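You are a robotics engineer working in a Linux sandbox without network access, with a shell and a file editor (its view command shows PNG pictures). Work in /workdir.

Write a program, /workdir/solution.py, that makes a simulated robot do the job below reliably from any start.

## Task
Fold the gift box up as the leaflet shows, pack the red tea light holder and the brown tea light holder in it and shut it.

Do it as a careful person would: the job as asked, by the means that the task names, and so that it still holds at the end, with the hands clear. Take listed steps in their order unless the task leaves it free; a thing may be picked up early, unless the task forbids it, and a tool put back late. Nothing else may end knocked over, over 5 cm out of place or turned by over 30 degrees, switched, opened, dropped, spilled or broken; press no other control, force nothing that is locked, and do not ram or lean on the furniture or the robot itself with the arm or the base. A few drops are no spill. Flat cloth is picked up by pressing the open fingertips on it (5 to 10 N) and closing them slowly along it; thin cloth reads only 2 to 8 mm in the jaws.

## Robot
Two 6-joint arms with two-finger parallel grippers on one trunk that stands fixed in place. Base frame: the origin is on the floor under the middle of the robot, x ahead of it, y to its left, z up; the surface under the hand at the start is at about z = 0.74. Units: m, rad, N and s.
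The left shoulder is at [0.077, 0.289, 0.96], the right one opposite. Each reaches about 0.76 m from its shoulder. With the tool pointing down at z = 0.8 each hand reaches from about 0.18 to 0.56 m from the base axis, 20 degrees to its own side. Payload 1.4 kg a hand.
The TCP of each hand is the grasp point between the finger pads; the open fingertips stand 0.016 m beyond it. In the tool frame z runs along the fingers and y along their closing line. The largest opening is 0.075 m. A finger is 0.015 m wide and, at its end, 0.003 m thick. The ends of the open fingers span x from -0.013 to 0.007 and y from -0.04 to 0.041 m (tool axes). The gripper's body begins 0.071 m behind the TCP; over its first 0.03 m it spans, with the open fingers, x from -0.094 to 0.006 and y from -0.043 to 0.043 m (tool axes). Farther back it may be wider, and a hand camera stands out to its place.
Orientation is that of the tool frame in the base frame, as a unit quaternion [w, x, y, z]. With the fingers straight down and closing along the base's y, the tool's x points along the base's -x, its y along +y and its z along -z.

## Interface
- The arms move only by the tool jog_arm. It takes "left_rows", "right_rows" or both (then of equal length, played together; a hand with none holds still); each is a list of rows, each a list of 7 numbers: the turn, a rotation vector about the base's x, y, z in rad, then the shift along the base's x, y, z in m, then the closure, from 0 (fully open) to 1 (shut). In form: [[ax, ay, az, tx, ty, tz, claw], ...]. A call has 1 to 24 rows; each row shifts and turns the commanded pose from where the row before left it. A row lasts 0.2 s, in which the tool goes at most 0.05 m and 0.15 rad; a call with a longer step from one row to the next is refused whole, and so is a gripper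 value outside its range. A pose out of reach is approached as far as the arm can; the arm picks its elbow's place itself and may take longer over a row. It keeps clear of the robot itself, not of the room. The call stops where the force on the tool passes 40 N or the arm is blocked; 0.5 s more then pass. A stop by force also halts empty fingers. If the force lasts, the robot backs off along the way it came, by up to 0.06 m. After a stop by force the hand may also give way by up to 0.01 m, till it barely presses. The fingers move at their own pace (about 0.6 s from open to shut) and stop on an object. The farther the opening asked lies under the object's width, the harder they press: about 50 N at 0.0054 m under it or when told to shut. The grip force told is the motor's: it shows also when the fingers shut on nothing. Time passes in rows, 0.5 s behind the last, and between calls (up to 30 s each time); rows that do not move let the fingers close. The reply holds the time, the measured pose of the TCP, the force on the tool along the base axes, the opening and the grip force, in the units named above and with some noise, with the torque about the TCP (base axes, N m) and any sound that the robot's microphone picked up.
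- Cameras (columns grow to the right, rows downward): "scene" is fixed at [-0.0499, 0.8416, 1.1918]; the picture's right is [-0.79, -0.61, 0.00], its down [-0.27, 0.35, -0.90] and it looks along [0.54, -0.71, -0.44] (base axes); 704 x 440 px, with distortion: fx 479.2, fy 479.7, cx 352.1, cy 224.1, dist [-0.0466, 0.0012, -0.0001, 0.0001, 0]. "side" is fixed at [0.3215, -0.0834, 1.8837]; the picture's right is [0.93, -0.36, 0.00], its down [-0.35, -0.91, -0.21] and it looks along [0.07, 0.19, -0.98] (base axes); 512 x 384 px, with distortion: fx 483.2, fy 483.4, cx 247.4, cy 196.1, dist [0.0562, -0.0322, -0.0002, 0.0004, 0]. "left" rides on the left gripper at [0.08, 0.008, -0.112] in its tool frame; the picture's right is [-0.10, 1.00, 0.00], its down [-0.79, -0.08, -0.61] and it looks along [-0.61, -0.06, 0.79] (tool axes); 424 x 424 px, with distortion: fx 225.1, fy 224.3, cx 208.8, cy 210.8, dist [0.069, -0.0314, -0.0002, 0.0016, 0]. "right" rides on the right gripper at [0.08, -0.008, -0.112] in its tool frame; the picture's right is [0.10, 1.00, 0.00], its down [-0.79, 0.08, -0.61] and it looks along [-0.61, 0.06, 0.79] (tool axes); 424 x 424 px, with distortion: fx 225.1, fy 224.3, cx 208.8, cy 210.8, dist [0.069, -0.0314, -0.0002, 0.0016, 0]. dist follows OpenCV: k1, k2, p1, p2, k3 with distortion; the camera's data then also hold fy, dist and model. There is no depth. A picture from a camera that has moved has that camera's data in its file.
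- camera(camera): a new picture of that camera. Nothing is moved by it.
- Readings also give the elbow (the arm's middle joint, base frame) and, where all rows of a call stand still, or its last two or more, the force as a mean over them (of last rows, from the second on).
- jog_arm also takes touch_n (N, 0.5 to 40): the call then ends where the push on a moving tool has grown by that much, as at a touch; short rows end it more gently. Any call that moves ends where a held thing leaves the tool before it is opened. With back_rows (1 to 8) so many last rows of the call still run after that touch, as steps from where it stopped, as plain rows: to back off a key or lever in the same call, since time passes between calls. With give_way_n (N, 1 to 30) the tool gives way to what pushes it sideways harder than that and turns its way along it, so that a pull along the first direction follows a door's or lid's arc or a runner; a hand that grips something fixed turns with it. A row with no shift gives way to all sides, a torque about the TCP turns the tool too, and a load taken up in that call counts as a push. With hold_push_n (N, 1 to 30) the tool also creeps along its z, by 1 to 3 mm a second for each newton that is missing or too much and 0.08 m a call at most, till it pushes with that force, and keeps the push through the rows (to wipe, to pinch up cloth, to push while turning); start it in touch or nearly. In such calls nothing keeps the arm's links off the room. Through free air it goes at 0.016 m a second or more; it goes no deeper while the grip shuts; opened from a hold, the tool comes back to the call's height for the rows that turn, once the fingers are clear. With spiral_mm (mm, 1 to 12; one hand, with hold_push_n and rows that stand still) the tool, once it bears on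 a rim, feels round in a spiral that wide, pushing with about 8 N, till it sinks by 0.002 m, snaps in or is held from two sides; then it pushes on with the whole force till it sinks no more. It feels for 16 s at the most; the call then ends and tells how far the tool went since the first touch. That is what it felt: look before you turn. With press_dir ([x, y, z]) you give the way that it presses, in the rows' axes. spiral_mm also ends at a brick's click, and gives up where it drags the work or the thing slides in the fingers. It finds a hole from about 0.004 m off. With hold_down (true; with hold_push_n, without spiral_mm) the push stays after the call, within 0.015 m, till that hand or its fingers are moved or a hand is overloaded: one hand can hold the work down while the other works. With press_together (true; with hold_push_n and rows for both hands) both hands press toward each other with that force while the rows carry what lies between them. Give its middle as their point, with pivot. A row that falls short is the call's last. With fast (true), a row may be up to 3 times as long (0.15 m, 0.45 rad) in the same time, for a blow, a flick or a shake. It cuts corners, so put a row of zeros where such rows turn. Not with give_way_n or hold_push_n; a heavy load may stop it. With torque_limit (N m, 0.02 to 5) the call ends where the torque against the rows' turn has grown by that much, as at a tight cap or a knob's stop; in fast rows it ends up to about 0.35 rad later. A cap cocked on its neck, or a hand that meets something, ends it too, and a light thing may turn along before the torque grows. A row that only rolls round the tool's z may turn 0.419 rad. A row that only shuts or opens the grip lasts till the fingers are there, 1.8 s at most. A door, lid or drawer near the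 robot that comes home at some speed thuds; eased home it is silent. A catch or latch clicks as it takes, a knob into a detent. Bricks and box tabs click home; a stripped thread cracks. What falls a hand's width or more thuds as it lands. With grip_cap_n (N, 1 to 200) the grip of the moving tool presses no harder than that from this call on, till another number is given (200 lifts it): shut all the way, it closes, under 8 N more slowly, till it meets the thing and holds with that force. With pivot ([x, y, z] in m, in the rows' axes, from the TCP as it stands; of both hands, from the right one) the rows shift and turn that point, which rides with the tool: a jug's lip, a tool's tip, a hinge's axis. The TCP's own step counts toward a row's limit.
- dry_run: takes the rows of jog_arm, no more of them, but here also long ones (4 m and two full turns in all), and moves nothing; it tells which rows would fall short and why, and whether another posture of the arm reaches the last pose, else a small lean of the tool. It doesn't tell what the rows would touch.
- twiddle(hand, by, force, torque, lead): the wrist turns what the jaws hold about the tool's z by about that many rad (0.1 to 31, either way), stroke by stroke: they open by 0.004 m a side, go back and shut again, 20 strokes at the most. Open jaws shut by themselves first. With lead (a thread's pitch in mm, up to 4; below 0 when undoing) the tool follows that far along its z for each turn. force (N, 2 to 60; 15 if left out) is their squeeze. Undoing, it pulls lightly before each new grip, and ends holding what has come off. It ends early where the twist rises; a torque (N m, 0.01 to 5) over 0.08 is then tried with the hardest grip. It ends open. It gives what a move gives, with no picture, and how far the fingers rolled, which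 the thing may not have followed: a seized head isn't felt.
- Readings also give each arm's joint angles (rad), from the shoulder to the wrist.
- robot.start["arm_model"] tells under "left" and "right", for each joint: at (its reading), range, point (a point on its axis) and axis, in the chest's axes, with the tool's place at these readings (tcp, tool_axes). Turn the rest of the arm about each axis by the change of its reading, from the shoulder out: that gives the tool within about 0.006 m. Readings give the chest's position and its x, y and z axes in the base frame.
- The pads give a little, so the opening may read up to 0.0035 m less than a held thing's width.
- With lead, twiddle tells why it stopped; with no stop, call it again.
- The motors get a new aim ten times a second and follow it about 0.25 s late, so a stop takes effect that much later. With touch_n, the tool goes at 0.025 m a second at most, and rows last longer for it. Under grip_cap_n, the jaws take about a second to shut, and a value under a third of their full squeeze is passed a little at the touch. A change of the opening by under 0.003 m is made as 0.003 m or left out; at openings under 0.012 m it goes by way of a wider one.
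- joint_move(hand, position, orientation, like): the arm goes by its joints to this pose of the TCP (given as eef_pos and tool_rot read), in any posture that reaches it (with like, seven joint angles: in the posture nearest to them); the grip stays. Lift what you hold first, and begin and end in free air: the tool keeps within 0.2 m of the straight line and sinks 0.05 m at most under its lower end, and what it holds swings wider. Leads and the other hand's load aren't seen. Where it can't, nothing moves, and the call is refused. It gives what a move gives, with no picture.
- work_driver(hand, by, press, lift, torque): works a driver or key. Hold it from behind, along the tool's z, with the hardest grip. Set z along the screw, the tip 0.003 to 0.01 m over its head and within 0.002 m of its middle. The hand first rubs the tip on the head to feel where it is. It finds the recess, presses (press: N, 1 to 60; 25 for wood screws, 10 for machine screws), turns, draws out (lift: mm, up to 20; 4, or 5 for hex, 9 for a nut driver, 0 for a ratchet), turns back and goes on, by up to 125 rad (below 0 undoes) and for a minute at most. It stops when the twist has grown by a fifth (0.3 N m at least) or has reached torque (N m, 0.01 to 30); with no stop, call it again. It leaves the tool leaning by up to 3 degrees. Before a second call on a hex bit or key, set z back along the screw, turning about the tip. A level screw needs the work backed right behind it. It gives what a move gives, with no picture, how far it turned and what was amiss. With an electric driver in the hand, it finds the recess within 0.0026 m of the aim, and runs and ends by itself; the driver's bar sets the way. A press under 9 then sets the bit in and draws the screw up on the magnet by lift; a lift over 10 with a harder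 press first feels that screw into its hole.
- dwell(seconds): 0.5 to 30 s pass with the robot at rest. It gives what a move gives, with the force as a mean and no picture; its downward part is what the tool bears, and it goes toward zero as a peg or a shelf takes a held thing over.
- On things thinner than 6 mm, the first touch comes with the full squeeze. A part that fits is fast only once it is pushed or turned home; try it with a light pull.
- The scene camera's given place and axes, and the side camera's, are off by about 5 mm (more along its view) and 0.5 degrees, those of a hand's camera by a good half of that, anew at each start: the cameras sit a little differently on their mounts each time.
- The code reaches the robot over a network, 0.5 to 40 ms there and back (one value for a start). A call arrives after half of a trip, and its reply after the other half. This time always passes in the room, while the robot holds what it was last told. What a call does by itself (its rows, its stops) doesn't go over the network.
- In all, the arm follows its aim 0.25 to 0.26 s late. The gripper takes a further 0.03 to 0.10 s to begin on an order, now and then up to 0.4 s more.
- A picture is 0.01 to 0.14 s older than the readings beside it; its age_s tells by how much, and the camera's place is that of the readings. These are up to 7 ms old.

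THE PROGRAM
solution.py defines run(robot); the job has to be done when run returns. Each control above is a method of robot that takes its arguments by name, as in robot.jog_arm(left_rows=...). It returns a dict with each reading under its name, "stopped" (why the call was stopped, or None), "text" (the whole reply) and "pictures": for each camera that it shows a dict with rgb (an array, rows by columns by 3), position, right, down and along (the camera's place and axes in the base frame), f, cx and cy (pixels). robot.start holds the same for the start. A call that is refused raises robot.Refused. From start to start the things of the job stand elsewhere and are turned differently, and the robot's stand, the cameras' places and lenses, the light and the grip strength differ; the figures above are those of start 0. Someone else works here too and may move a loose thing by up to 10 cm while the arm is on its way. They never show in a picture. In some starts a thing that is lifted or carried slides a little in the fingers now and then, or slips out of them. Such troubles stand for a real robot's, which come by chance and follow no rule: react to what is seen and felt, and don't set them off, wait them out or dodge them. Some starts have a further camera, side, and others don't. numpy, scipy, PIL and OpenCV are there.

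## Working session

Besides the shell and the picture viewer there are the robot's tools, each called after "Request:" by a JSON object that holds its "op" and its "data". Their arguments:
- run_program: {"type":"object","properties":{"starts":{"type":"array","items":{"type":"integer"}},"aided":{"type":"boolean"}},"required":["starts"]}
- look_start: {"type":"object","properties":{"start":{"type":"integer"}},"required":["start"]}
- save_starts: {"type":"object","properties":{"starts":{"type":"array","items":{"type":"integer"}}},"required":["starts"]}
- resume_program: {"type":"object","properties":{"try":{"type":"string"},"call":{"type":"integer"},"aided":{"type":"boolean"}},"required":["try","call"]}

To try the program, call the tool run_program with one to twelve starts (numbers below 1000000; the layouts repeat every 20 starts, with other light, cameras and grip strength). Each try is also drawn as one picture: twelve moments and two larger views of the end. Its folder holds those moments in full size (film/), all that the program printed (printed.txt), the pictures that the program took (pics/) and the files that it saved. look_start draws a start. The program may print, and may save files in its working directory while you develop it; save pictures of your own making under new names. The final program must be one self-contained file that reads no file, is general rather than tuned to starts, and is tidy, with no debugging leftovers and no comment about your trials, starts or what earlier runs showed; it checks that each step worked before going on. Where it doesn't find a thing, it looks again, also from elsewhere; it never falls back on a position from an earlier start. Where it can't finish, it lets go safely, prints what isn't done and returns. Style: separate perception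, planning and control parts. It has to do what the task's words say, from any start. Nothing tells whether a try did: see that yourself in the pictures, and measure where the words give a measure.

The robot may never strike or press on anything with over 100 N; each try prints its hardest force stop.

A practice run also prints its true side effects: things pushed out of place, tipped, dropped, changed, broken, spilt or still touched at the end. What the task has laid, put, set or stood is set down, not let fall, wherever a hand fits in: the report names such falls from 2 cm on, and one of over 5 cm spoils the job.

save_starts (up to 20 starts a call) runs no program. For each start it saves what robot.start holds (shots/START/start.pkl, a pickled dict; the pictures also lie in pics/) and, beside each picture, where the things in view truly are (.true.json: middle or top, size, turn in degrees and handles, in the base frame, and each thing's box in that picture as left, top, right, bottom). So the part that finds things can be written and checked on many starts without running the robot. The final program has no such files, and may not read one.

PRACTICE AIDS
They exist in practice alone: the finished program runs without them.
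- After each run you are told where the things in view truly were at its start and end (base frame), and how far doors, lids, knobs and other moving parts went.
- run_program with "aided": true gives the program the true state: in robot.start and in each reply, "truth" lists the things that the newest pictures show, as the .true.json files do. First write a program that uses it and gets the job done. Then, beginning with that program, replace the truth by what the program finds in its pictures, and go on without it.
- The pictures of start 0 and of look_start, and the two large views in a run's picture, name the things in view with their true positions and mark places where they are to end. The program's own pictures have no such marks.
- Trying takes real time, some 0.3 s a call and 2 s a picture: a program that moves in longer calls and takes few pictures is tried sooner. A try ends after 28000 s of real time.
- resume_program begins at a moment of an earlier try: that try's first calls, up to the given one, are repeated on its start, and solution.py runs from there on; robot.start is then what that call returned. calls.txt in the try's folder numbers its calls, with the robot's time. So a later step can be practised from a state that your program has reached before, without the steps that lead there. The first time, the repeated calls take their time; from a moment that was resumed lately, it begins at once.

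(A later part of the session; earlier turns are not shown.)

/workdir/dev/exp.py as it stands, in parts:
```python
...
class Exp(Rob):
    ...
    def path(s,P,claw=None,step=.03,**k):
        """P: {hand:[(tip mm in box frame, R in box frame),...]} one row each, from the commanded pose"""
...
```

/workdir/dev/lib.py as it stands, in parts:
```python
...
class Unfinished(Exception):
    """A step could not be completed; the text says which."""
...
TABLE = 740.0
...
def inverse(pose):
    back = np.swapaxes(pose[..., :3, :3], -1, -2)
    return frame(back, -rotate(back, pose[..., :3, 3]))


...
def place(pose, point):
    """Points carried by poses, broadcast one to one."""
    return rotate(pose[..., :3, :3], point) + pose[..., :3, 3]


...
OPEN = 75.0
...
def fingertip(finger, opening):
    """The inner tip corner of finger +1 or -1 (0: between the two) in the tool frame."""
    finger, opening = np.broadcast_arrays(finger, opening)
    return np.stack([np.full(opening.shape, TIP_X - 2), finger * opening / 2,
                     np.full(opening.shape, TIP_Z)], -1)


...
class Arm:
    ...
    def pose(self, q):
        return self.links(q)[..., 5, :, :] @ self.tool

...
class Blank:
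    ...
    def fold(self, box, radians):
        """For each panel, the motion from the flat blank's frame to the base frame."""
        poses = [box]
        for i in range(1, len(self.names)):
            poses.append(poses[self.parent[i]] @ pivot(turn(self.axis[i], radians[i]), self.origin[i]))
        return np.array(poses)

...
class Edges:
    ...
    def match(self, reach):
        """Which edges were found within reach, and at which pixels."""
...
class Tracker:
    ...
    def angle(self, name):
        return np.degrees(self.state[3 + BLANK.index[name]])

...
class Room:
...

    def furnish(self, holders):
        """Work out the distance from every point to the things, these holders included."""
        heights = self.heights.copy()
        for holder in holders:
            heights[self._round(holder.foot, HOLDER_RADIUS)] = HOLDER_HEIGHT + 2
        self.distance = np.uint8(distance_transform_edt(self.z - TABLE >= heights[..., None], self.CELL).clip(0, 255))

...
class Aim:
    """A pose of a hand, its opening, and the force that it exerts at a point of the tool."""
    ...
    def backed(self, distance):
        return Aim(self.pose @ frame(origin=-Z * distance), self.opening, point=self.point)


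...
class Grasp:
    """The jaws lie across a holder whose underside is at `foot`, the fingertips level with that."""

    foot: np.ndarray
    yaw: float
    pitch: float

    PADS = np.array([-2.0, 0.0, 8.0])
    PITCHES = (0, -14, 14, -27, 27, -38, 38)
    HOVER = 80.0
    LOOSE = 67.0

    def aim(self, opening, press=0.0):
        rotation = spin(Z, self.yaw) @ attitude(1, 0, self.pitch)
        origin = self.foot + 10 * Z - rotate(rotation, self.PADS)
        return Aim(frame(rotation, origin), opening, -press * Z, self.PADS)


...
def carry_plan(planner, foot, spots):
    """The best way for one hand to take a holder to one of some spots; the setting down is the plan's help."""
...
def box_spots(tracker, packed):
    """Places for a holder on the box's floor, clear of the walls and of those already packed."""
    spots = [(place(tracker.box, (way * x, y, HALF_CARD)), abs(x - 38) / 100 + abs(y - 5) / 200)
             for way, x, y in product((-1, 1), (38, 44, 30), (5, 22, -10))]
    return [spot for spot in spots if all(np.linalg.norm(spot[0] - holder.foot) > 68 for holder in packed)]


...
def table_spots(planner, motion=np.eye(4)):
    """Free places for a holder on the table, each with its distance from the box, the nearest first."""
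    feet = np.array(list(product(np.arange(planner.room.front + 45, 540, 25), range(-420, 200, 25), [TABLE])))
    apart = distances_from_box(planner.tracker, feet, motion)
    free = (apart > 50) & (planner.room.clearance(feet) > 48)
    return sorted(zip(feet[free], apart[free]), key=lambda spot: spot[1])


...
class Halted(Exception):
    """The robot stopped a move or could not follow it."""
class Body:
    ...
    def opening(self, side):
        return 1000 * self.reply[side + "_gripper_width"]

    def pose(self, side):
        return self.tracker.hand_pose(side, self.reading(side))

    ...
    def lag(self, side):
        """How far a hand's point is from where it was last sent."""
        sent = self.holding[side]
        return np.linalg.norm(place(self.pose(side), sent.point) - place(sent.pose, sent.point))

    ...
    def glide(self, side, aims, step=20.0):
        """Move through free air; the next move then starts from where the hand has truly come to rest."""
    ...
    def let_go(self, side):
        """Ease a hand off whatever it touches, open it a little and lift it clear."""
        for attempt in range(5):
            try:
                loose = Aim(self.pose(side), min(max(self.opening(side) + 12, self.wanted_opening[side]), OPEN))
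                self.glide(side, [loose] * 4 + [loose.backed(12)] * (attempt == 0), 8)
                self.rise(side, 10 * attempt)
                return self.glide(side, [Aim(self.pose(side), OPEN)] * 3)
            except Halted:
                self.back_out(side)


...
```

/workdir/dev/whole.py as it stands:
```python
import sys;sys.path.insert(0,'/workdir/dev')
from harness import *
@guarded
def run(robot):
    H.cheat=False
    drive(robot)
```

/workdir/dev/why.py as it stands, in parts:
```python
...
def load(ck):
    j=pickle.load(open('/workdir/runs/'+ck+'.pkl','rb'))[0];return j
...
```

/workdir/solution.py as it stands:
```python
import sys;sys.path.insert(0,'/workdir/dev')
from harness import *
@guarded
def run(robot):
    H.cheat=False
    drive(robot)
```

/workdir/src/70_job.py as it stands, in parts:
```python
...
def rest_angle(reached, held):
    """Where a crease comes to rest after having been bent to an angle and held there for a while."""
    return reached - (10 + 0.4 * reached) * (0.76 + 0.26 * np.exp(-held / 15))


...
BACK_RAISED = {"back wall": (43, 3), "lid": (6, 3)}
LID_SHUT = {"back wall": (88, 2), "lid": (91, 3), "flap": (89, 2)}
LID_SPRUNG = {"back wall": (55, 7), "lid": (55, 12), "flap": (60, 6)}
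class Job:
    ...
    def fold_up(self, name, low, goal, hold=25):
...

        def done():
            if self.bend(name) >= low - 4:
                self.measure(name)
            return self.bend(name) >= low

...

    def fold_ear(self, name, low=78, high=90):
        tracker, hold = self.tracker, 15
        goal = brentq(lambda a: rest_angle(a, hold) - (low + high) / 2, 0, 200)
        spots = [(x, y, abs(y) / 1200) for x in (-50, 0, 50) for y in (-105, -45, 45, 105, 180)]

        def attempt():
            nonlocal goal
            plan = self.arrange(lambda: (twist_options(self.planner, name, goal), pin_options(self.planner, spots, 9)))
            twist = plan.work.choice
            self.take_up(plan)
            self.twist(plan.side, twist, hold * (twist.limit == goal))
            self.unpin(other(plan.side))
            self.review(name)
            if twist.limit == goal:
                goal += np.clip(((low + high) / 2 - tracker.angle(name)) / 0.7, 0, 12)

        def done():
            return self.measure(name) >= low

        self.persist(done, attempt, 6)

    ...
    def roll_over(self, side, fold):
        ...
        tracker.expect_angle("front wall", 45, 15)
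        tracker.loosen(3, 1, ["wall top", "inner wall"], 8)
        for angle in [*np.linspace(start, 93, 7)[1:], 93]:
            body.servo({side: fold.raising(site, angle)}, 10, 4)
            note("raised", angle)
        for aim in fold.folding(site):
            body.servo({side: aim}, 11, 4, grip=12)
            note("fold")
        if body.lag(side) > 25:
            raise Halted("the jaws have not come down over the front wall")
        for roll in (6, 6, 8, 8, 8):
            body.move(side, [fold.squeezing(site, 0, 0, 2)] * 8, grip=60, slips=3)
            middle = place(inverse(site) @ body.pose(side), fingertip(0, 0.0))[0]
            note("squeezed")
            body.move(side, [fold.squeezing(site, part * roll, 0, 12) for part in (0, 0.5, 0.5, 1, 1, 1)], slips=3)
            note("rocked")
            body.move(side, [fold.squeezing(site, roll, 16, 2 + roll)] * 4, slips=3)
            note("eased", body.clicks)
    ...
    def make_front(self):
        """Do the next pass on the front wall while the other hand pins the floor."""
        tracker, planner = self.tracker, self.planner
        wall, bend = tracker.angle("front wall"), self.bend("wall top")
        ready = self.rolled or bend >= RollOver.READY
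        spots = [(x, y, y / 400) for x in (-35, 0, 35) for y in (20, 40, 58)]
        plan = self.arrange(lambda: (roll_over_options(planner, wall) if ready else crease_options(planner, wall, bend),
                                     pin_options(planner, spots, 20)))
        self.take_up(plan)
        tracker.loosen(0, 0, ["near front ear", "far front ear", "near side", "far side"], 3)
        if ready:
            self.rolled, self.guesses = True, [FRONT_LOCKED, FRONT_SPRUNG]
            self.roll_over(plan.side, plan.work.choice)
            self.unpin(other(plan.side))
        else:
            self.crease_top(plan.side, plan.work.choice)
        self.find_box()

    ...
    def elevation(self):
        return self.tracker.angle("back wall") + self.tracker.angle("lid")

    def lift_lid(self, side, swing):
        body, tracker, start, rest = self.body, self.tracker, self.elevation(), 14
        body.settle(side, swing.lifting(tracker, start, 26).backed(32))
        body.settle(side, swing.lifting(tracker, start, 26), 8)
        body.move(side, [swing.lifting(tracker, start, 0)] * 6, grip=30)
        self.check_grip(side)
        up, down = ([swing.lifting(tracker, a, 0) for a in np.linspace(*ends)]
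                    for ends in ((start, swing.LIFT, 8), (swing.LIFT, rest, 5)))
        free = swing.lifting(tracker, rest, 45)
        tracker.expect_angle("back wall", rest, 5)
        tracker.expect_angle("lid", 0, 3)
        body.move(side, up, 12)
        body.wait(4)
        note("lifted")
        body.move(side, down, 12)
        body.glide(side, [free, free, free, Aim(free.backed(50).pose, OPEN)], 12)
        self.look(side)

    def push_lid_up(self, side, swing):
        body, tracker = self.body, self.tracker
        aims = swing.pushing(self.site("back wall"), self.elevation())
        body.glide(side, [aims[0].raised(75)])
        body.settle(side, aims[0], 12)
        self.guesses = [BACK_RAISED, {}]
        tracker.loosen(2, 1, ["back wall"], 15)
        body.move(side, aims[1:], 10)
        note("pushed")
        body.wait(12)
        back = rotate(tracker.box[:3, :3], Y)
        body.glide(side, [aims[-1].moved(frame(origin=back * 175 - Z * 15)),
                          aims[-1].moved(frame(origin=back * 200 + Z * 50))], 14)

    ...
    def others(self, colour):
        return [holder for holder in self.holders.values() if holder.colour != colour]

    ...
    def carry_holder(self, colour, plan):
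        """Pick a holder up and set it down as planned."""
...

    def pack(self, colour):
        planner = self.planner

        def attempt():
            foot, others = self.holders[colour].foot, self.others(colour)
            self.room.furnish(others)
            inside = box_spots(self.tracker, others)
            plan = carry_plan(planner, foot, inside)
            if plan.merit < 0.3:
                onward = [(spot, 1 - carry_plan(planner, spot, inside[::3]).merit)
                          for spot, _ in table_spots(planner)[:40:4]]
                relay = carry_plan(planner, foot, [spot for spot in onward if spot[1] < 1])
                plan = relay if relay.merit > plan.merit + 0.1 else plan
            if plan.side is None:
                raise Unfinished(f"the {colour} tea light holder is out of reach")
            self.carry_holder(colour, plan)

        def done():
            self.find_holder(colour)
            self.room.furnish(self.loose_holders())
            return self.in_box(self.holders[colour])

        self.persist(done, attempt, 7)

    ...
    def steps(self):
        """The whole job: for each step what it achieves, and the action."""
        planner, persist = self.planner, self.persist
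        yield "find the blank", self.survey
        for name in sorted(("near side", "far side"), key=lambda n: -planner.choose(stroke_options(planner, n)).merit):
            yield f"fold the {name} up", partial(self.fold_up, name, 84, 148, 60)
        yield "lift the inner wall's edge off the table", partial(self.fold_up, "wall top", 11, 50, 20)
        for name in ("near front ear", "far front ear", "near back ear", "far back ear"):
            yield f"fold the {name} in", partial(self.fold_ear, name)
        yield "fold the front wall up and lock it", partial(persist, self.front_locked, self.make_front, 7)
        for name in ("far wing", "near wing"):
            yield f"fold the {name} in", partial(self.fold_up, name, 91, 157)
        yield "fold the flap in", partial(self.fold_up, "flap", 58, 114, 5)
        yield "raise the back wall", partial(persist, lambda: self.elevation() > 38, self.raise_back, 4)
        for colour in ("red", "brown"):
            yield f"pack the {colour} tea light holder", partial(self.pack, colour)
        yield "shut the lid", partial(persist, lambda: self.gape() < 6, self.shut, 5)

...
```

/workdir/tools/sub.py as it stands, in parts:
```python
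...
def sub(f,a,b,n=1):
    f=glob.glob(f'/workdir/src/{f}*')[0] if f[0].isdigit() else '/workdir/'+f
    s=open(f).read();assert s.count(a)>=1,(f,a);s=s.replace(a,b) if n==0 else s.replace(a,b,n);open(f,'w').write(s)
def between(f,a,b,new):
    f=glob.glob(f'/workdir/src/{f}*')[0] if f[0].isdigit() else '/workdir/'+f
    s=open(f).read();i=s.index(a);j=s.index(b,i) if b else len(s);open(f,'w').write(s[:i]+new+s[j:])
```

```bash
cd /workdir && grep -l "box has moved" runs/0[6-9]*/out.txt | wc -l; grep -h "box has moved" runs/09*/out.txt | cut -c1-100; python3 - <<'E'
import re,glob,numpy as np
n=0
for f in sorted(glob.glob('/workdir/runs/0[6-9]*/out.txt')):
    for l in open(f):
        m=re.match(r'\d+ holder \[(.*?)\]',l)
        if m:
            n+=1;d=np.array(m[1].split(),float)
            if np.linalg.norm(d)>8: print(f[14:27],l[:60])
print(n)
E
grep -h "HITCH" runs/09[56]*/out.txt | sed -E 's/^[0-9]+ HITCH //; s/\|.*//; s/[0-9.]+/N/g' | cut -c1-110 | sort | uniq -c | sort -rn
```

```text
4
065_start21/o 807 holder [7.2 6.2 0. ] | l [ -39.6 -139.8   40.6] F[0 0 0]
068_start30/o 120 holder [-3.6  8.3  0. ] | r [ 184.4 -296.6   87.9] F[0 0
069_start27/o 140 holder [-9.1  6.8  0. ] | r [-135.5 -209.3   88.6] F[0 0
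069_start30/o 117 holder [-3.   7.9  0. ] | r [ 182.7 -296.8   88.6] F[0 0
069_start33/o 207 holder [-5.2  7.6  0. ] | r [  13.  -220.4   87.1] F[0 0
087_start50/o 141 holder [-1.  10.4  0. ] | r [ 193.5 -291.2   88.2] F[0 0
095_start47/o 195 holder [-7.6  6.4  0. ] | r [-132.7 -210.4   88. ] F[0 0
095_start47/o 922 holder [ 8.9 -0.5  0. ] | l [-121.4 -290.2   88. ] F[0 0
095_start51/o 807 holder [ 8.  -0.9  0. ] | l [-129.5 -193.2   88.9] F[0 0
095_start51/o 810 holder [75.8 60.8  0. ] | l [-121.3 -192.3   43. ] F[0 0
095_start60/o 752 holder [-7.2 -5.1  0. ] | r [ 178.  -169.8   42.7] F[0 0
096_start68/o 198 holder [-10.1  10.3   0. ] | r [ 163.5 -174.3   88.7] F[
096_start68/o 217 holder [-6.5 10.7  0. ] | r [  88.4 -283.9   88.3] F[0 0
096_start70/o 120 holder [2.4 8.4 0. ] | r [ 179.3 -294.2   88.9] F[0 0 0]
096_start70/o 842 holder [-47.  -21.3   0. ] | r [ -19.9 -477.5   42.9] F[
199
     33 the box was not recognised 
      9 the jaws have not come down over the front wall 
      6 the jaws missed the card 
      5 no free way 
      2 stopped in row N (right hand): the force on the tool passed its limit at N N (the readings are from after the 
      2 row N (row N: the arm would meet the other arm; short by N m and N rad) 
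```

```bash
cd /workdir && PYTHONPATH=tools python3 - <<'E'
from sub import *
sub('70',"""        if body.lag(side) > 25:
            raise Halted("the jaws have not""","""        if place(inverse(site) @ body.pose(side), fingertip(fold.flip, body.opening(side)))[2] > 35:
            raise Halted("the jaws have not""")
sub('60',"""                loose = Aim(self.pose(side), min(max(self.opening(side) + 12, self.wanted_opening[side]), OPEN))
                self.glide(side, [loose] * 4 + [loose.backed(12)] * (attempt == 0), 8)
""","""                ease = 12 * (self.opening(side) > 1)
                loose = Aim(self.pose(side), min(max(self.opening(side) + ease, self.wanted_opening[side]), OPEN))
                self.glide(side, [loose] * 4 + [loose.backed(ease)] * (attempt == 0), 8)
""")
sub('60','"""Ease a hand off whatever it touches, open it a little and lift it clear."""','"""Ease a hand off whatever it touches or holds and lift it clear."""')
sub('70',"""    def fold_ear(self, name, low=78, high=90):
        tracker, hold = self.tracker, 15
        goal = brentq(lambda a: rest_angle(a, hold) - (low + high) / 2, 0, 200)
""","""    def fold_ear(self, name):
        \"\"\"Crease an ear until it rests almost square; a back ear that stood out would block the back wall.\"\"\"
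        tracker, goal = self.tracker, 140.0
        low, hold = (80, 25) if "back" in name else (78, 15)
        wanted = rest_angle(goal, hold)
""")
sub('70',"np.clip(((low + high) / 2 - tracker.angle(name)) / 0.7, 0, 12)","np.clip((wanted - tracker.angle(name)) / 0.7, 0, 12)")
sub('70',"""        tracker, planner = self.tracker, self.planner
        spots = [(x, y, abs(y + 20) / 300)""","""        tracker, planner = self.tracker, self.planner
        for name in ("near back ear", "far back ear"):
            self.fold_ear(name)
        spots = [(x, y, abs(y + 20) / 300)""")
sub('70',"""LID_SHUT = ""","""LID_BENT = {"back wall": (0, 1.5), "lid": (33, 4)}
LID_SHUT = """)
sub('70',"self.guesses = [BACK_RAISED, {}]","self.guesses = [BACK_RAISED, LID_BENT, {}]")
sub('70',"""    def lift_lid(self""","""    def back_raised(self):
        return self.tracker.angle("back wall") > 25 and self.elevation() > 38

    def lift_lid(self""")
sub('70',"lambda: self.elevation() > 38, self.raise_back","self.back_raised, self.raise_back")
sub('50',"PITCHES = (0, -14, 14, -27, 27, -38, 38)","PITCHES = (0, -14, 14, -27, 27, -38, 38, -46)")
sub('40','''    def furnish(self, holders):
        """Work out the distance from every point to the things, these holders included."""''','''    def furnish(self, holders, slack=0):
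        """Work out the distance from every point to the things, these holders included, and add some slack."""''')
sub('40',"""        self.distance = np.uint8(distance_transform_edt(self.z - TABLE >= heights[..., None], self.CELL).clip(0, 255))""",
"""        distance = distance_transform_edt(self.z - TABLE >= heights[..., None], self.CELL)
        self.distance = np.uint8((distance + slack).clip(0, 255))""")
between('70',"    def pack(self, colour):","        def done():\n            self.find_holder","""    def packing_plan(self, colour):
        \"\"\"How to take a holder into the box, or else to a place from which that is easier.\"\"\"
        planner, foot = self.planner, self.holders[colour].foot
        inside = box_spots(self.tracker, self.others(colour))
        plan = carry_plan(planner, foot, inside)
        if plan.merit >= 0.3:
            return plan
        onward = [(spot, 1 - carry_plan(planner, spot, inside[::3]).merit) for spot, _ in table_spots(planner)[:40:4]]
        relay = carry_plan(planner, foot, [spot for spot in onward if spot[1] < 1])
        return relay if relay.merit > plan.merit + 0.1 else plan

    def pack(self, colour):
        def attempt():
            for slack in (0, 5, 10):
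                self.room.furnish(self.others(colour), slack)
                plan = self.packing_plan(colour)
                if plan.side:
                    return self.carry_holder(colour, plan)
            raise Unfinished(f"the {colour} tea light holder is out of reach")

""")
E
grep -n "brentq" src/*.py; sed -n '/def pack(self/,/shutting/p' src/70_job.py; cat tools/sub.py; cat tools/build.py
```

```text
src/10_geometry.py:17:from scipy.optimize import brentq
    def pack(self, colour):
        def attempt():
            for slack in (0, 5, 10):
                self.room.furnish(self.others(colour), slack)
                plan = self.packing_plan(colour)
                if plan.side:
                    return self.carry_holder(colour, plan)
            raise Unfinished(f"the {colour} tea light holder is out of reach")

        def done():
            self.find_holder(colour)
            self.room.furnish(self.loose_holders())
            return self.in_box(self.holders[colour])

        self.persist(done, attempt, 7)

    # ---- shutting --------------------------------------------------------------------
import glob
def sub(f,a,b,n=1):
    f=glob.glob(f'/workdir/src/{f}*')[0] if f[0].isdigit() else '/workdir/'+f
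    s=open(f).read();assert s.count(a)>=1,(f,a);s=s.replace(a,b) if n==0 else s.replace(a,b,n);open(f,'w').write(s)
def between(f,a,b,new):
    f=glob.glob(f'/workdir/src/{f}*')[0] if f[0].isdigit() else '/workdir/'+f
    s=open(f).read();i=s.index(a);j=s.index(b,i) if b else len(s);open(f,'w').write(s[:i]+new+s[j:])
"""build.py [final]: concatenates src/*.py -> dev/lib.py ; with 'final' also -> solution.py without the dev notes"""
import glob,sys,ast
s=''.join(open(f).read() for f in sorted(glob.glob('/workdir/src/*.py')))
open('/workdir/dev/lib.py','w').write(s)
if len(sys.argv)>1 and sys.argv[1]=='final':
    drop=set()
    for n in ast.walk(ast.parse(s)):
        if isinstance(n,ast.Expr) and isinstance(n.value,ast.Call) and getattr(n.value.func,'id','') in('note','both'):
            drop|=set(range(n.lineno-1,n.end_lineno))
    f=''.join(l for i,l in enumerate(s.splitlines(True)) if i not in drop).replace('except Halted as hitch:','except Halted:')
    ast.parse(f);open('/workdir/solution.py','w').write(f);print(len(f.splitlines()),'lines')
```

```bash
cd /workdir && export OMP_NUM_THREADS=1 OPENBLAS_NUM_THREADS=1 && sed -i '/^from scipy.optimize import brentq/d' src/10_geometry.py && python3 tools/build.py && cat > /tmp/a.py <<'E'
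import sys;sys.path.insert(0,'/workdir/dev')
from harness import *
j,n,tr=pickle.load(open('/workdir/runs/096_start72/ck697.pkl','rb'))
R=j.room;pl=j.planner
for foot in [(554,-243),(580,-243),(590,-220),(500,-50),(505,-200),(490,100),(300,-360),(360,-440),(250,-440)]:
  j.holders['brown'].foot=np.array([*foot,740.])
  for slack in (0,5,10):
    t=time.time();R.furnish(j.others('brown'),slack);p_=j.packing_plan('brown')
    if p_.side: break
  print(foot,slack,p_.side,round(p_.merit,2),p_.side and (p_.work.choice.yaw,p_.work.choice.pitch,p_.help.choice.foot),round(time.time()-t,1))
E
python3 /tmp/a.py
```

```text
(554, -243) 0 right 0.63 (np.float64(120.0), -46, array([401.3,   5.3, 743. ])) 0.5
(580, -243) 10 right 0.09 (np.float64(105.0), -46, array([401.3,   5.3, 743. ])) 0.8
(590, -220) 10 None -inf None 0.7
(500, -50) 10 left 0.22 (np.float64(90.0), -27, array([401.3,   5.3, 743. ])) 0.8
(505, -200) 0 right 0.82 (np.float64(120.0), -27, array([401.3,   5.3, 743. ])) 0.5
(490, 100) 10 None -inf None 0.7
(300, -360) 5 right 0.31 (np.float64(165.0), 14, array([407.3,  -9.8, 743. ])) 0.4
(360, -440) 0 right 0.73 (np.float64(165.0), 0, array([401.3,   5.3, 743. ])) 0.4
(250, -440) 5 right 0.24 (np.float64(180.0), 14, array([407.3,  -9.8, 743. ])) 1.0
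```

```bash
cd /workdir && cp dev/whole.py solution.py
```

```text
(no output)
```

Request:
{"op": "run_program", "data": {"starts": [81,82,84,86,87,90,91,92,95,96,97,99], "aided": true}}

```text
start 81: the program ran to its end; ended at 2292 s after 854 calls; force stops 0; side effects: none; picture: runs/097_start81/film.png
truly, at the start (base frame, m): gift box middle [0.297, 0.159, 0.741], turned 23.0 degrees; tea light holder middle [0.224, -0.11, 0.749], turned -166.0 degrees; gift box inside top [0.297, 0.161, 0.743], turned 23.0 degrees; tea light holder middle [0.432, -0.137, 0.749], turned 95.0 degrees; gift box inner wall middle [0.36, 0.012, 0.741], turned to 0.0 degrees (shut 90.0, open 0.0); gift box leaflet middle [0.527, 0.166, 0.887], turned -91.0 degrees; gift box wall top middle [0.349, 0.037, 0.741], turned to -0.0 degrees (shut 90.0, open 0.0); gift box left front ear middle [0.237, 0.017, 0.741], turned to -0.0 degrees (shut 90.0, open 0.0); gift box right back ear middle [0.358, 0.299, 0.741], turned to 0.0 degrees (shut 90.0, open 0.0); gift box right side middle [0.399, 0.203, 0.741], turned to 0.0 degrees (shut 90.0, open 0.0); gift box front wall middle [0.338, 0.062, 0.741], turned to -0.0 degrees (shut 90.0, open 0.0); gift box back wall middle [0.256, 0.257, 0.741], turned to -0.0 degrees (shut 90.0, open 0.0); mill head middle [0.335, -0.293, 0.759], turned -90.0 degrees; gift box right lid wing middle [0.308, 0.391, 0.741], turned to 0.0 degrees (shut 90.0, open 0.0); gift box lid middle [0.217, 0.349, 0.741], turned to -0.0 degrees (shut 90.0, open 0.0); gift box right front ear middle [0.441, 0.104, 0.741], turned to -0.0 degrees (shut 90.0, open 0.0)
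truly, at the end (base frame, m): gift box middle [0.362, 0.036, 0.741], turned 2.0 degrees; tea light holder middle [0.402, 0.024, 0.752], turned 29.0 degrees; gift box inside top [0.362, 0.038, 0.743], turned 2.0 degrees; gift box left back ear middle [0.299, 0.112, 0.766], turned to 89.4 degrees (shut 90.0, open 0.0); gift box lid middle [0.362, 0.043, 0.788], turned to 93.3 degrees (shut 90.0, open 0.0); gift box back wall middle [0.359, 0.119, 0.766], turned to 87.4 degrees (shut 90.0, open 0.0); gift box left lid wing middle [0.28, 0.038, 0.77], turned to 92.2 degrees (shut 90.0, open 0.0); gift box left side middle [0.275, 0.033, 0.766], turned to 89.4 degrees (shut 90.0, open 0.0); gift box wall top middle [0.365, -0.042, 0.789], turned to 92.0 degrees (shut 90.0, open 0.0); gift box right lid wing middle [0.442, 0.043, 0.77], turned to 93.7 degrees (shut 90.0, open 0.0); gift box left front ear middle [0.307, -0.044, 0.766], turned to 89.6 degrees (shut 90.0, open 0.0); gift box lid flap middle [0.364, -0.034, 0.768], turned to 86.3 degrees (shut 90.0, open 0.0); gift box right side middle [0.449, 0.039, 0.766], turned to 89.4 degrees (shut 90.0, open 0.0); gift box inner wall middle [0.364, -0.039, 0.766], turned to 87.1 degrees (shut 90.0, open 0.0); gift box front wall middle [0.365, -0.046, 0.766], turned to 89.4 degrees (shut 90.0, open 0.0); gift box leaflet middle [0.53, 0.166, 0.887], turned -90.0 degrees
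truly, parts that move: gift box inner wall turns from 90 (shut) to 0 (open) degrees: 0 at the start, 0 to 109.5 on the way, 87.1 at the end; gift box wall top turns from 90 (shut) to 0 (open) degrees: -0 at the start, -0 to 104.8 on the way, 92 at the end; gift box left front ear turns from 90 (shut) to 0 (open) degrees: -0 at the start, -36.6 to 139.6 on the way, 89.6 at the end; gift box right back ear turns from 90 (shut) to 0 (open) degrees: 0 at the start, -41.6 to 139.6 on the way, 89.4 at the end; gift box right side turns from 90 (shut) to 0 (open) degrees: 0 at the start, 0 to 149.8 on the way, 89.4 at the end; gift box front wall turns from 90 (shut) to 0 (open) degrees: -0 at the start, -0.2 to 90.8 on the way, 89.4 at the end; gift box back wall turns from 90 (shut) to 0 (open) degrees: -0 at the start, -0.5 to 90.5 on the way, 87.4 at the end; gift box right lid wing turns from 90 (shut) to 0 (open) degrees: 0 at the start, 0 to 156.8 on the way, 93.7 at the end

start 82: the program ran to its end; ended at 2514 s after 965 calls; force stops 2, the hardest at 40 N; side effects: none; picture: runs/097_start82/film.png
truly, at the start (base frame, m): gift box middle [0.336, 0.161, 0.741], turned -8.0 degrees; tea light holder middle [0.25, -0.086, 0.749], turned 34.0 degrees; gift box inside top [0.336, 0.163, 0.743], turned -8.0 degrees; tea light holder middle [0.476, -0.152, 0.749], turned 171.0 degrees; gift box right side middle [0.445, 0.145, 0.741], turned to 0.0 degrees (shut 90.0, open 0.0); gift box back wall middle [0.351, 0.266, 0.741], turned to -0.0 degrees (shut 90.0, open 0.0); gift box leaflet middle [0.583, 0.202, 0.887], turned -90.0 degrees; gift box front wall middle [0.321, 0.057, 0.741], turned to -0.0 degrees (shut 90.0, open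 0.0); gift box right back ear middle [0.46, 0.25, 0.741], turned to 0.0 degrees (shut 90.0, open 0.0); gift box left side middle [0.226, 0.177, 0.741], turned to 0.0 degrees (shut 90.0, open 0.0); mill collar middle [0.305, -0.338, 0.748], turned -90.0 degrees; gift box wall top middle [0.317, 0.03, 0.741], turned to -0.0 degrees (shut 90.0, open 0.0); gift box right front ear middle [0.43, 0.039, 0.741], turned to -0.0 degrees (shut 90.0, open 0.0); gift box left back ear middle [0.242, 0.282, 0.741], turned to 0.0 degrees (shut 90.0, open 0.0); gift box inner wall middle [0.313, 0.003, 0.741], turned to 0.0 degrees (shut 90.0, open 0.0); gift box left front ear middle [0.211, 0.071, 0.741], turned to -0.0 degrees (shut 90.0, open 0.0)
truly, at the end (base frame, m): gift box middle [0.395, 0.015, 0.741], turned 19.0 degrees; tea light holder middle [0.356, 0.002, 0.752], turned 79.0 degrees; gift box inside top [0.395, 0.016, 0.743], turned 19.0 degrees; tea light holder middle [0.425, 0.028, 0.752], turned -114.0 degrees; gift box lid middle [0.393, 0.021, 0.789], turned to 93.0 degrees (shut 90.0, open 0.0); gift box left lid wing middle [0.318, -0.007, 0.77], turned to 94.2 degrees (shut 90.0, open 0.0); gift box left back ear middle [0.314, 0.07, 0.766], turned to 89.4 degrees (shut 90.0, open 0.0); gift box back wall middle [0.369, 0.093, 0.766], turned to 87.4 degrees (shut 90.0, open 0.0); gift box left side middle [0.313, -0.013, 0.766], turned to 89.7 degrees (shut 90.0, open 0.0); gift box wall top middle [0.421, -0.06, 0.789], turned to 94.4 degrees (shut 90.0, open 0.0); gift box lid flap middle [0.418, -0.052, 0.769], turned to 86.6 degrees (shut 90.0, open 0.0); gift box right lid wing middle [0.47, 0.044, 0.77], turned to 97.0 degrees (shut 90.0, open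 0.0); gift box inner wall middle [0.419, -0.056, 0.765], turned to 84.7 degrees (shut 90.0, open 0.0); gift box left front ear middle [0.366, -0.078, 0.766], turned to 89.6 degrees (shut 90.0, open 0.0); gift box front wall middle [0.422, -0.063, 0.766], turned to 89.4 degrees (shut 90.0, open 0.0); gift box right side middle [0.477, 0.042, 0.766], turned to 90.7 degrees (shut 90.0, open 0.0)
truly, parts that move: gift box right side turns from 90 (shut) to 0 (open) degrees: 0 at the start, 0 to 149.3 on the way, 90.7 at the end; gift box back wall turns from 90 (shut) to 0 (open) degrees: -0 at the start, -0.8 to 90.5 on the way, 87.4 at the end; gift box front wall turns from 90 (shut) to 0 (open) degrees: -0 at the start, -0.1 to 90.7 on the way, 89.4 at the end; gift box right back ear turns from 90 (shut) to 0 (open) degrees: 0 at the start, -39.6 to 149 on the way, 89.5 at the end; gift box left side turns from 90 (shut) to 0 (open) degrees: 0 at the start, 0 to 146.9 on the way, 89.7 at the end; gift box wall top turns from 90 (shut) to 0 (open) degrees: -0 at the start, -0.1 to 109.9 on the way, 94.4 at the end; gift box right front ear turns from 90 (shut) to 0 (open) degrees: -0 at the start, -39.7 to 138.6 on the way, 89.6 at the end; gift box left back ear turns from 90 (shut) to 0 (open) degrees: 0 at the start, -28.8 to 139.2 on the way, 89.4 at the end

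start 84: the program ran to its end; ended at 2222 s after 851 calls; force stops 0; side effects: none; picture: runs/097_start84/film.png
truly, at the start (base frame, m): gift box middle [0.27, 0.182, 0.741], turned 11.0 degrees; tea light holder middle [0.357, -0.089, 0.749], turned -14.0 degrees; gift box inside top [0.27, 0.184, 0.743], turned 11.0 degrees; tea light holder middle [0.524, -0.117, 0.749], turned 139.0 degrees; gift box leaflet middle [0.533, 0.202, 0.887], turned -90.0 degrees; gift box right side middle [0.379, 0.202, 0.741], turned to 0.0 degrees (shut 90.0, open 0.0); mill collar middle [0.255, -0.338, 0.748], turned -90.0 degrees; gift box right back ear middle [0.36, 0.306, 0.741], turned to 0.0 degrees (shut 90.0, open 0.0); mill knob middle [0.355, -0.338, 0.75], turned -90.0 degrees; mill foot middle [0.405, -0.458, 0.827], turned -90.0 degrees; gift box back wall middle [0.251, 0.286, 0.741], turned to -0.0 degrees (shut 90.0, open 0.0); pepper mill leaflet middle [0.533, -0.458, 0.887], turned -90.0 degrees; gift box right front ear middle [0.399, 0.097, 0.741], turned to -0.0 degrees (shut 90.0, open 0.0); mill head middle [0.335, -0.243, 0.759], turned -90.0 degrees; gift box right lid wing middle [0.331, 0.406, 0.741], turned to 0.0 degrees (shut 90.0, open 0.0); maple band middle [0.225, -0.243, 0.746], turned -90.0 degrees
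truly, at the end (base frame, m): gift box middle [0.359, 0.069, 0.741], turned 1.0 degrees; tea light holder middle [0.319, 0.069, 0.752], turned 15.0 degrees; gift box inside top [0.359, 0.071, 0.743], turned 1.0 degrees; tea light holder middle [0.392, 0.076, 0.752], turned 95.0 degrees; gift box lid middle [0.358, 0.076, 0.788], turned to 93.7 degrees (shut 90.0, open 0.0); gift box left lid wing middle [0.278, 0.072, 0.77], turned to 95.5 degrees (shut 90.0, open 0.0); gift box wall top middle [0.359, -0.01, 0.79], turned to 89.8 degrees (shut 90.0, open 0.0); gift box left side middle [0.272, 0.068, 0.766], turned to 89.4 degrees (shut 90.0, open 0.0); gift box left back ear middle [0.298, 0.147, 0.766], turned to 89.4 degrees (shut 90.0, open 0.0); gift box back wall middle [0.358, 0.151, 0.766], turned to 87.5 degrees (shut 90.0, open 0.0); gift box lid flap middle [0.359, -0.001, 0.767], turned to 86.0 degrees (shut 90.0, open 0.0); gift box inner wall middle [0.359, -0.006, 0.766], turned to 89.4 degrees (shut 90.0, open 0.0); gift box left front ear middle [0.302, -0.01, 0.766], turned to 89.6 degrees (shut 90.0, open 0.0); gift box front wall middle [0.36, -0.013, 0.766], turned to 89.4 degrees (shut 90.0, open 0.0); gift box right lid wing middle [0.439, 0.074, 0.769], turned to 94.9 degrees (shut 90.0, open 0.0); gift box right back ear middle [0.417, 0.148, 0.766], turned to 89.4 degrees (shut 90.0, open 0.0)
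truly, parts that move: gift box right side turns from 90 (shut) to 0 (open) degrees: 0 at the start, 0 to 149.6 on the way, 89.4 at the end; gift box right back ear turns from 90 (shut) to 0 (open) degrees: 0 at the start, -40.9 to 139 on the way, 89.4 at the end; gift box back wall turns from 90 (shut) to 0 (open) degrees: -0 at the start, -0.4 to 90.5 on the way, 87.5 at the end; gift box right front ear turns from 90 (shut) to 0 (open) degrees: -0 at the start, -41 to 139.3 on the way, 89.6 at the end; gift box right lid wing turns from 90 (shut) to 0 (open) degrees: 0 at the start, 0 to 158.9 on the way, 94.9 at the end; gift box front wall turns from 90 (shut) to 0 (open) degrees: -0 at the start, -0.1 to 90.7 on the way, 89.4 at the end; gift box lid turns from 90 (shut) to 0 (open) degrees: 0 at the start, -0.3 to 93.7 on the way, 93.7 at the end; gift box wall top turns from 90 (shut) to 0 (open) degrees: -0 at the start, -0 to 109.7 on the way, 89.8 at the end

start 86: the program ran to its end; ended at 879 s after 336 calls; force stops 1, the hardest at 40 N; side effects: none; picture: runs/097_start86/film.png
truly, at the start (base frame, m): gift box middle [0.379, 0.205, 0.741], turned 19.0 degrees; tea light holder middle [0.348, -0.036, 0.749], turned 4.0 degrees; gift box inside top [0.379, 0.206, 0.743], turned 19.0 degrees; tea light holder middle [0.361, -0.128, 0.749], turned 15.0 degrees; gift box left front ear middle [0.309, 0.068, 0.741], turned to -0.0 degrees (shut 90.0, open 0.0); gift box left side middle [0.274, 0.169, 0.741], turned to 0.0 degrees (shut 90.0, open 0.0); gift box back wall middle [0.346, 0.305, 0.741], turned to -0.0 degrees (shut 90.0, open 0.0); gift box left back ear middle [0.241, 0.269, 0.741], turned to 0.0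 degrees (shut 90.0, open 0.0); gift box inner wall middle [0.43, 0.053, 0.741], turned to 0.0 degrees (shut 90.0, open 0.0); gift box wall top middle [0.422, 0.078, 0.741], turned to -0.0 degrees (shut 90.0, open 0.0); gift box front wall middle [0.413, 0.104, 0.741], turned to -0.0 degrees (shut 90.0, open 0.0); gift box right side middle [0.484, 0.24, 0.741], turned to 0.0 degrees (shut 90.0, open 0.0); maple band middle [0.325, -0.243, 0.746], turned -90.0 degrees; gift box right back ear middle [0.45, 0.339, 0.741], turned to 0.0 degrees (shut 90.0, open 0.0); gift box lid middle [0.314, 0.4, 0.741], turned to -0.0 degrees (shut 90.0, open 0.0); gift box left lid wing middle [0.217, 0.371, 0.741], turned to 0.0 degrees (shut 90.0, open 0.0)
truly, at the end (base frame, m): gift box middle [0.361, 0.245, 0.742], turned 86.0 degrees; tea light holder middle [0.348, -0.036, 0.749], turned 4.0 degrees; gift box inside top [0.359, 0.245, 0.743], turned 86.0 degrees; tea light holder middle [0.361, -0.128, 0.749], turned 15.0 degrees; gift box left back ear middle [0.25, 0.156, 0.764], turned to -7.0 degrees (shut 90.0, open 0.0); gift box left side middle [0.355, 0.152, 0.765], turned to 73.5 degrees (shut 90.0, open 0.0); gift box back wall middle [0.256, 0.252, 0.742], turned to -0.4 degrees (shut 90.0, open 0.0); gift box left front ear middle [0.462, 0.143, 0.764], turned to -3.6 degrees (shut 90.0, open 0.0); gift box right side middle [0.367, 0.332, 0.766], turned to 88.0 degrees (shut 90.0, open 0.0); mill collar middle [0.355, -0.338, 0.748], turned -90.0 degrees; gift box right back ear middle [0.263, 0.346, 0.766], turned to -14.1 degrees (shut 90.0, open 0.0); gift box left lid wing middle [0.146, 0.159, 0.739], turned to 0.0 degrees (shut 90.0, open 0.0); gift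 box lid middle [0.155, 0.259, 0.74], turned to -1.1 degrees (shut 90.0, open 0.0); gift box front wall middle [0.467, 0.238, 0.742], turned to -0.3 degrees (shut 90.0, open 0.0); gift box wall top middle [0.494, 0.236, 0.743], turned to 19.5 degrees (shut 90.0, open 0.0); mill foot middle [0.505, -0.458, 0.827], turned -90.0 degrees
truly, parts that move: gift box left front ear turns from 90 (shut) to 0 (open) degrees: -0 at the start, -25.5 to -0 on the way, -3.6 at the end; gift box left side turns from 90 (shut) to 0 (open) degrees: 0 at the start, 0 to 145.2 on the way, 73.5 at the end; gift box back wall turns from 90 (shut) to 0 (open) degrees: -0 at the start, -0.4 to 0.3 on the way, -0.4 at the end; gift box left back ear turns from 90 (shut) to 0 (open) degrees: 0 at the start, -25.5 to 0.1 on the way, -7 at the end; gift box inner wall turns from 90 (shut) to 0 (open) degrees: 0 at the start, 0 to 19.5 on the way, 6.9 at the end; gift box wall top turns from 90 (shut) to 0 (open) degrees: -0 at the start, -0 to 40.1 on the way, 19.5 at the end; gift box front wall turns from 90 (shut) to 0 (open) degrees: -0 at the start, -0.3 to 0.4 on the way, -0.3 at the end; gift box right side turns from 90 (shut) to 0 (open) degrees: 0 at the start, 0 to 147.3 on the way, 88 at the end

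start 87: the program ran to its end; ended at 2845 s after 1104 calls; force stops 1, the hardest at 40 N; side effects: none; picture: runs/097_start87/film.png
truly, at the start (base frame, m): gift box middle [0.27, 0.169, 0.741], turned 1.0 degrees; tea light holder middle [0.193, -0.068, 0.749], turned -67.0 degrees; gift box inside top [0.27, 0.171, 0.743], turned 1.0 degrees; tea light holder middle [0.313, -0.107, 0.749], turned 39.0 degrees; pepper mill leaflet middle [0.533, -0.458, 0.887], turned -90.0 degrees; mill foot middle [0.405, -0.458, 0.827], turned -90.0 degrees; gift box leaflet middle [0.526, 0.208, 0.887], turned -89.0 degrees; mill knob middle [0.355, -0.338, 0.75], turned -90.0 degrees; gift box right back ear middle [0.379, 0.275, 0.741], turned to 0.0 degrees (shut 90.0, open 0.0); gift box back wall middle [0.269, 0.275, 0.741], turned to -0.0 degrees (shut 90.0, open 0.0); gift box right side middle [0.38, 0.17, 0.741], turned to 0.0 degrees (shut 90.0, open 0.0); mill collar middle [0.255, -0.338, 0.748], turned -90.0 degrees; gift box right lid wing middle [0.368, 0.379, 0.741], turned to 0.0 degrees (shut 90.0, open 0.0); gift box lid middle [0.268, 0.375, 0.741], turned to 0.0 degrees (shut 90.0, open 0.0); mill barrel middle [0.39, -0.663, 0.775], turned -90.0 degrees; mill head middle [0.335, -0.243, 0.759], turned -90.0 degrees
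truly, at the end (base frame, m): gift box middle [0.349, 0.122, 0.741], turned 0.0 degrees; tea light holder middle [0.308, 0.123, 0.752], turned 161.0 degrees; gift box inside top [0.349, 0.123, 0.743], turned 0.0 degrees; tea light holder middle [0.381, 0.108, 0.752], turned -79.0 degrees; gift box back wall middle [0.35, 0.203, 0.766], turned to 90.0 degrees (shut 90.0, open 0.0); gift box leaflet middle [0.526, 0.208, 0.887], turned -89.0 degrees; gift box right back ear middle [0.41, 0.199, 0.766], turned to 89.6 degrees (shut 90.0, open 0.0); gift box lid middle [0.349, 0.127, 0.786], turned to 92.3 degrees (shut 90.0, open 0.0); mill foot middle [0.405, -0.458, 0.827], turned -90.0 degrees; gift box right lid wing middle [0.43, 0.124, 0.768], turned to 94.9 degrees (shut 90.0, open 0.0); gift box left lid wing middle [0.268, 0.125, 0.768], turned to 91.2 degrees (shut 90.0, open 0.0); gift box right side middle [0.436, 0.121, 0.766], turned to 89.4 degrees (shut 90.0, open 0.0); mill barrel middle [0.39, -0.663, 0.775], turned -90.0 degrees; gift box left side middle [0.263, 0.122, 0.766], turned to 89.4 degrees (shut 90.0, open 0.0); mill collar middle [0.255, -0.338, 0.748], turned -90.0 degrees; gift box wall top middle [0.349, 0.043, 0.789], turned to 91.9 degrees (shut 90.0, open 0.0)
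truly, parts that move: gift box right back ear turns from 90 (shut) to 0 (open) degrees: 0 at the start, -43.3 to 140 on the way, 89.6 at the end; gift box back wall turns from 90 (shut) to 0 (open) degrees: -0 at the start, -0.6 to 90.5 on the way, 90 at the end; gift box right side turns from 90 (shut) to 0 (open) degrees: 0 at the start, 0 to 150.2 on the way, 89.4 at the end; gift box right lid wing turns from 90 (shut) to 0 (open) degrees: 0 at the start, 0 to 158.9 on the way, 94.9 at the end; gift box lid turns from 90 (shut) to 0 (open) degrees: 0 at the start, -0.2 to 92.3 on the way, 92.3 at the end; gift box right front ear turns from 90 (shut) to 0 (open) degrees: -0 at the start, -43 to 138.8 on the way, 89.6 at the end; gift box left back ear turns from 90 (shut) to 0 (open) degrees: 0 at the start, -26.7 to 138.5 on the way, 89.6 at the end; gift box front wall turns from 90 (shut) to 0 (open) degrees: -0 at the start, -0.1 to 90.7 on the way, 89.4 at the end

start 90: the program ran to its end; ended at 2333 s after 871 calls; force stops 2, the hardest at 40 N; side effects: none; picture: runs/097_start90/film.png
truly, at the start (base frame, m): gift box middle [0.28, 0.261, 0.741], turned 2.0 degrees; tea light holder middle [0.249, -0.044, 0.749], turned -63.0 degrees; gift box inside top [0.28, 0.263, 0.743], turned 2.0 degrees; tea light holder middle [0.464, -0.034, 0.749], turned 18.0 degrees; mill foot middle [0.405, -0.408, 0.827], turned -90.0 degrees; mill knob middle [0.355, -0.288, 0.75], turned -90.0 degrees; mill collar middle [0.255, -0.288, 0.748], turned -90.0 degrees; gift box back wall middle [0.277, 0.367, 0.741], turned to -0.0 degrees (shut 90.0, open 0.0); gift box right side middle [0.391, 0.264, 0.741], turned to 0.0 degrees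 (shut 90.0, open 0.0); pepper mill leaflet middle [0.533, -0.408, 0.887], turned -90.0 degrees; gift box front wall middle [0.283, 0.155, 0.741], turned to -0.0 degrees (shut 90.0, open 0.0); gift box left side middle [0.169, 0.258, 0.741], turned to 0.0 degrees (shut 90.0, open 0.0); gift box right back ear middle [0.388, 0.369, 0.741], turned to 0.0 degrees (shut 90.0, open 0.0); gift box wall top middle [0.283, 0.128, 0.741], turned to -0.0 degrees (shut 90.0, open 0.0); mill head middle [0.335, -0.193, 0.759], turned -90.0 degrees; gift box leaflet middle [0.533, 0.252, 0.887], turned -90.0 degrees
truly, at the end (base frame, m): gift box middle [0.353, 0.125, 0.741], turned 0.0 degrees; tea light holder middle [0.315, 0.124, 0.752], turned -35.0 degrees; gift box inside top [0.353, 0.126, 0.743], turned 0.0 degrees; tea light holder middle [0.401, 0.125, 0.752], turned -26.0 degrees; gift box wall top middle [0.353, 0.046, 0.789], turned to 94.3 degrees (shut 90.0, open 0.0); gift box lid middle [0.353, 0.132, 0.789], turned to 93.1 degrees (shut 90.0, open 0.0); gift box lid flap middle [0.353, 0.054, 0.768], turned to 86.5 degrees (shut 90.0, open 0.0); gift box inner wall middle [0.353, 0.05, 0.765], turned to 84.9 degrees (shut 90.0, open 0.0); gift box front wall middle [0.353, 0.043, 0.766], turned to 89.4 degrees (shut 90.0, open 0.0); gift box right front ear middle [0.41, 0.046, 0.766], turned to 89.6 degrees (shut 90.0, open 0.0); gift box left front ear middle [0.295, 0.047, 0.766], turned to 89.6 degrees (shut 90.0, open 0.0); gift box right lid wing middle [0.434, 0.128, 0.77], turned to 94.5 degrees (shut 90.0, open 0.0); gift box right side middle [0.44, 0.124, 0.766], turned to 89.7 degrees (shut 90.0, open 0.0); gift box left lid wing middle [0.272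, 0.129, 0.77], turned to 93.4 degrees (shut 90.0, open 0.0); gift box left side middle [0.267, 0.125, 0.766], turned to 89.7 degrees (shut 90.0, open 0.0); gift box back wall middle [0.354, 0.207, 0.766], turned to 87.4 degrees (shut 90.0, open 0.0)
truly, parts that move: gift box back wall turns from 90 (shut) to 0 (open) degrees: -0 at the start, -1.3 to 90.5 on the way, 87.4 at the end; gift box right side turns from 90 (shut) to 0 (open) degrees: 0 at the start, 0 to 148.3 on the way, 89.7 at the end; gift box front wall turns from 90 (shut) to 0 (open) degrees: -0 at the start, -0.2 to 90.7 on the way, 89.4 at the end; gift box left side turns from 90 (shut) to 0 (open) degrees: 0 at the start, 0 to 145.2 on the way, 89.7 at the end; gift box right back ear turns from 90 (shut) to 0 (open) degrees: 0 at the start, -28.7 to 139 on the way, 89.4 at the end; gift box wall top turns from 90 (shut) to 0 (open) degrees: -0 at the start, -0 to 119.1 on the way, 94.3 at the end; gift box left back ear turns from 90 (shut) to 0 (open) degrees: 0 at the start, -25.4 to 139.4 on the way, 89.4 at the end; gift box right front ear turns from 90 (shut) to 0 (open) degrees: -0 at the start, -28.1 to 138.9 on the way, 89.6 at the end

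start 91: the program ran to its end; ended at 2469 s after 959 calls; force stops 0; side effects: none; picture: runs/097_start91/film.png
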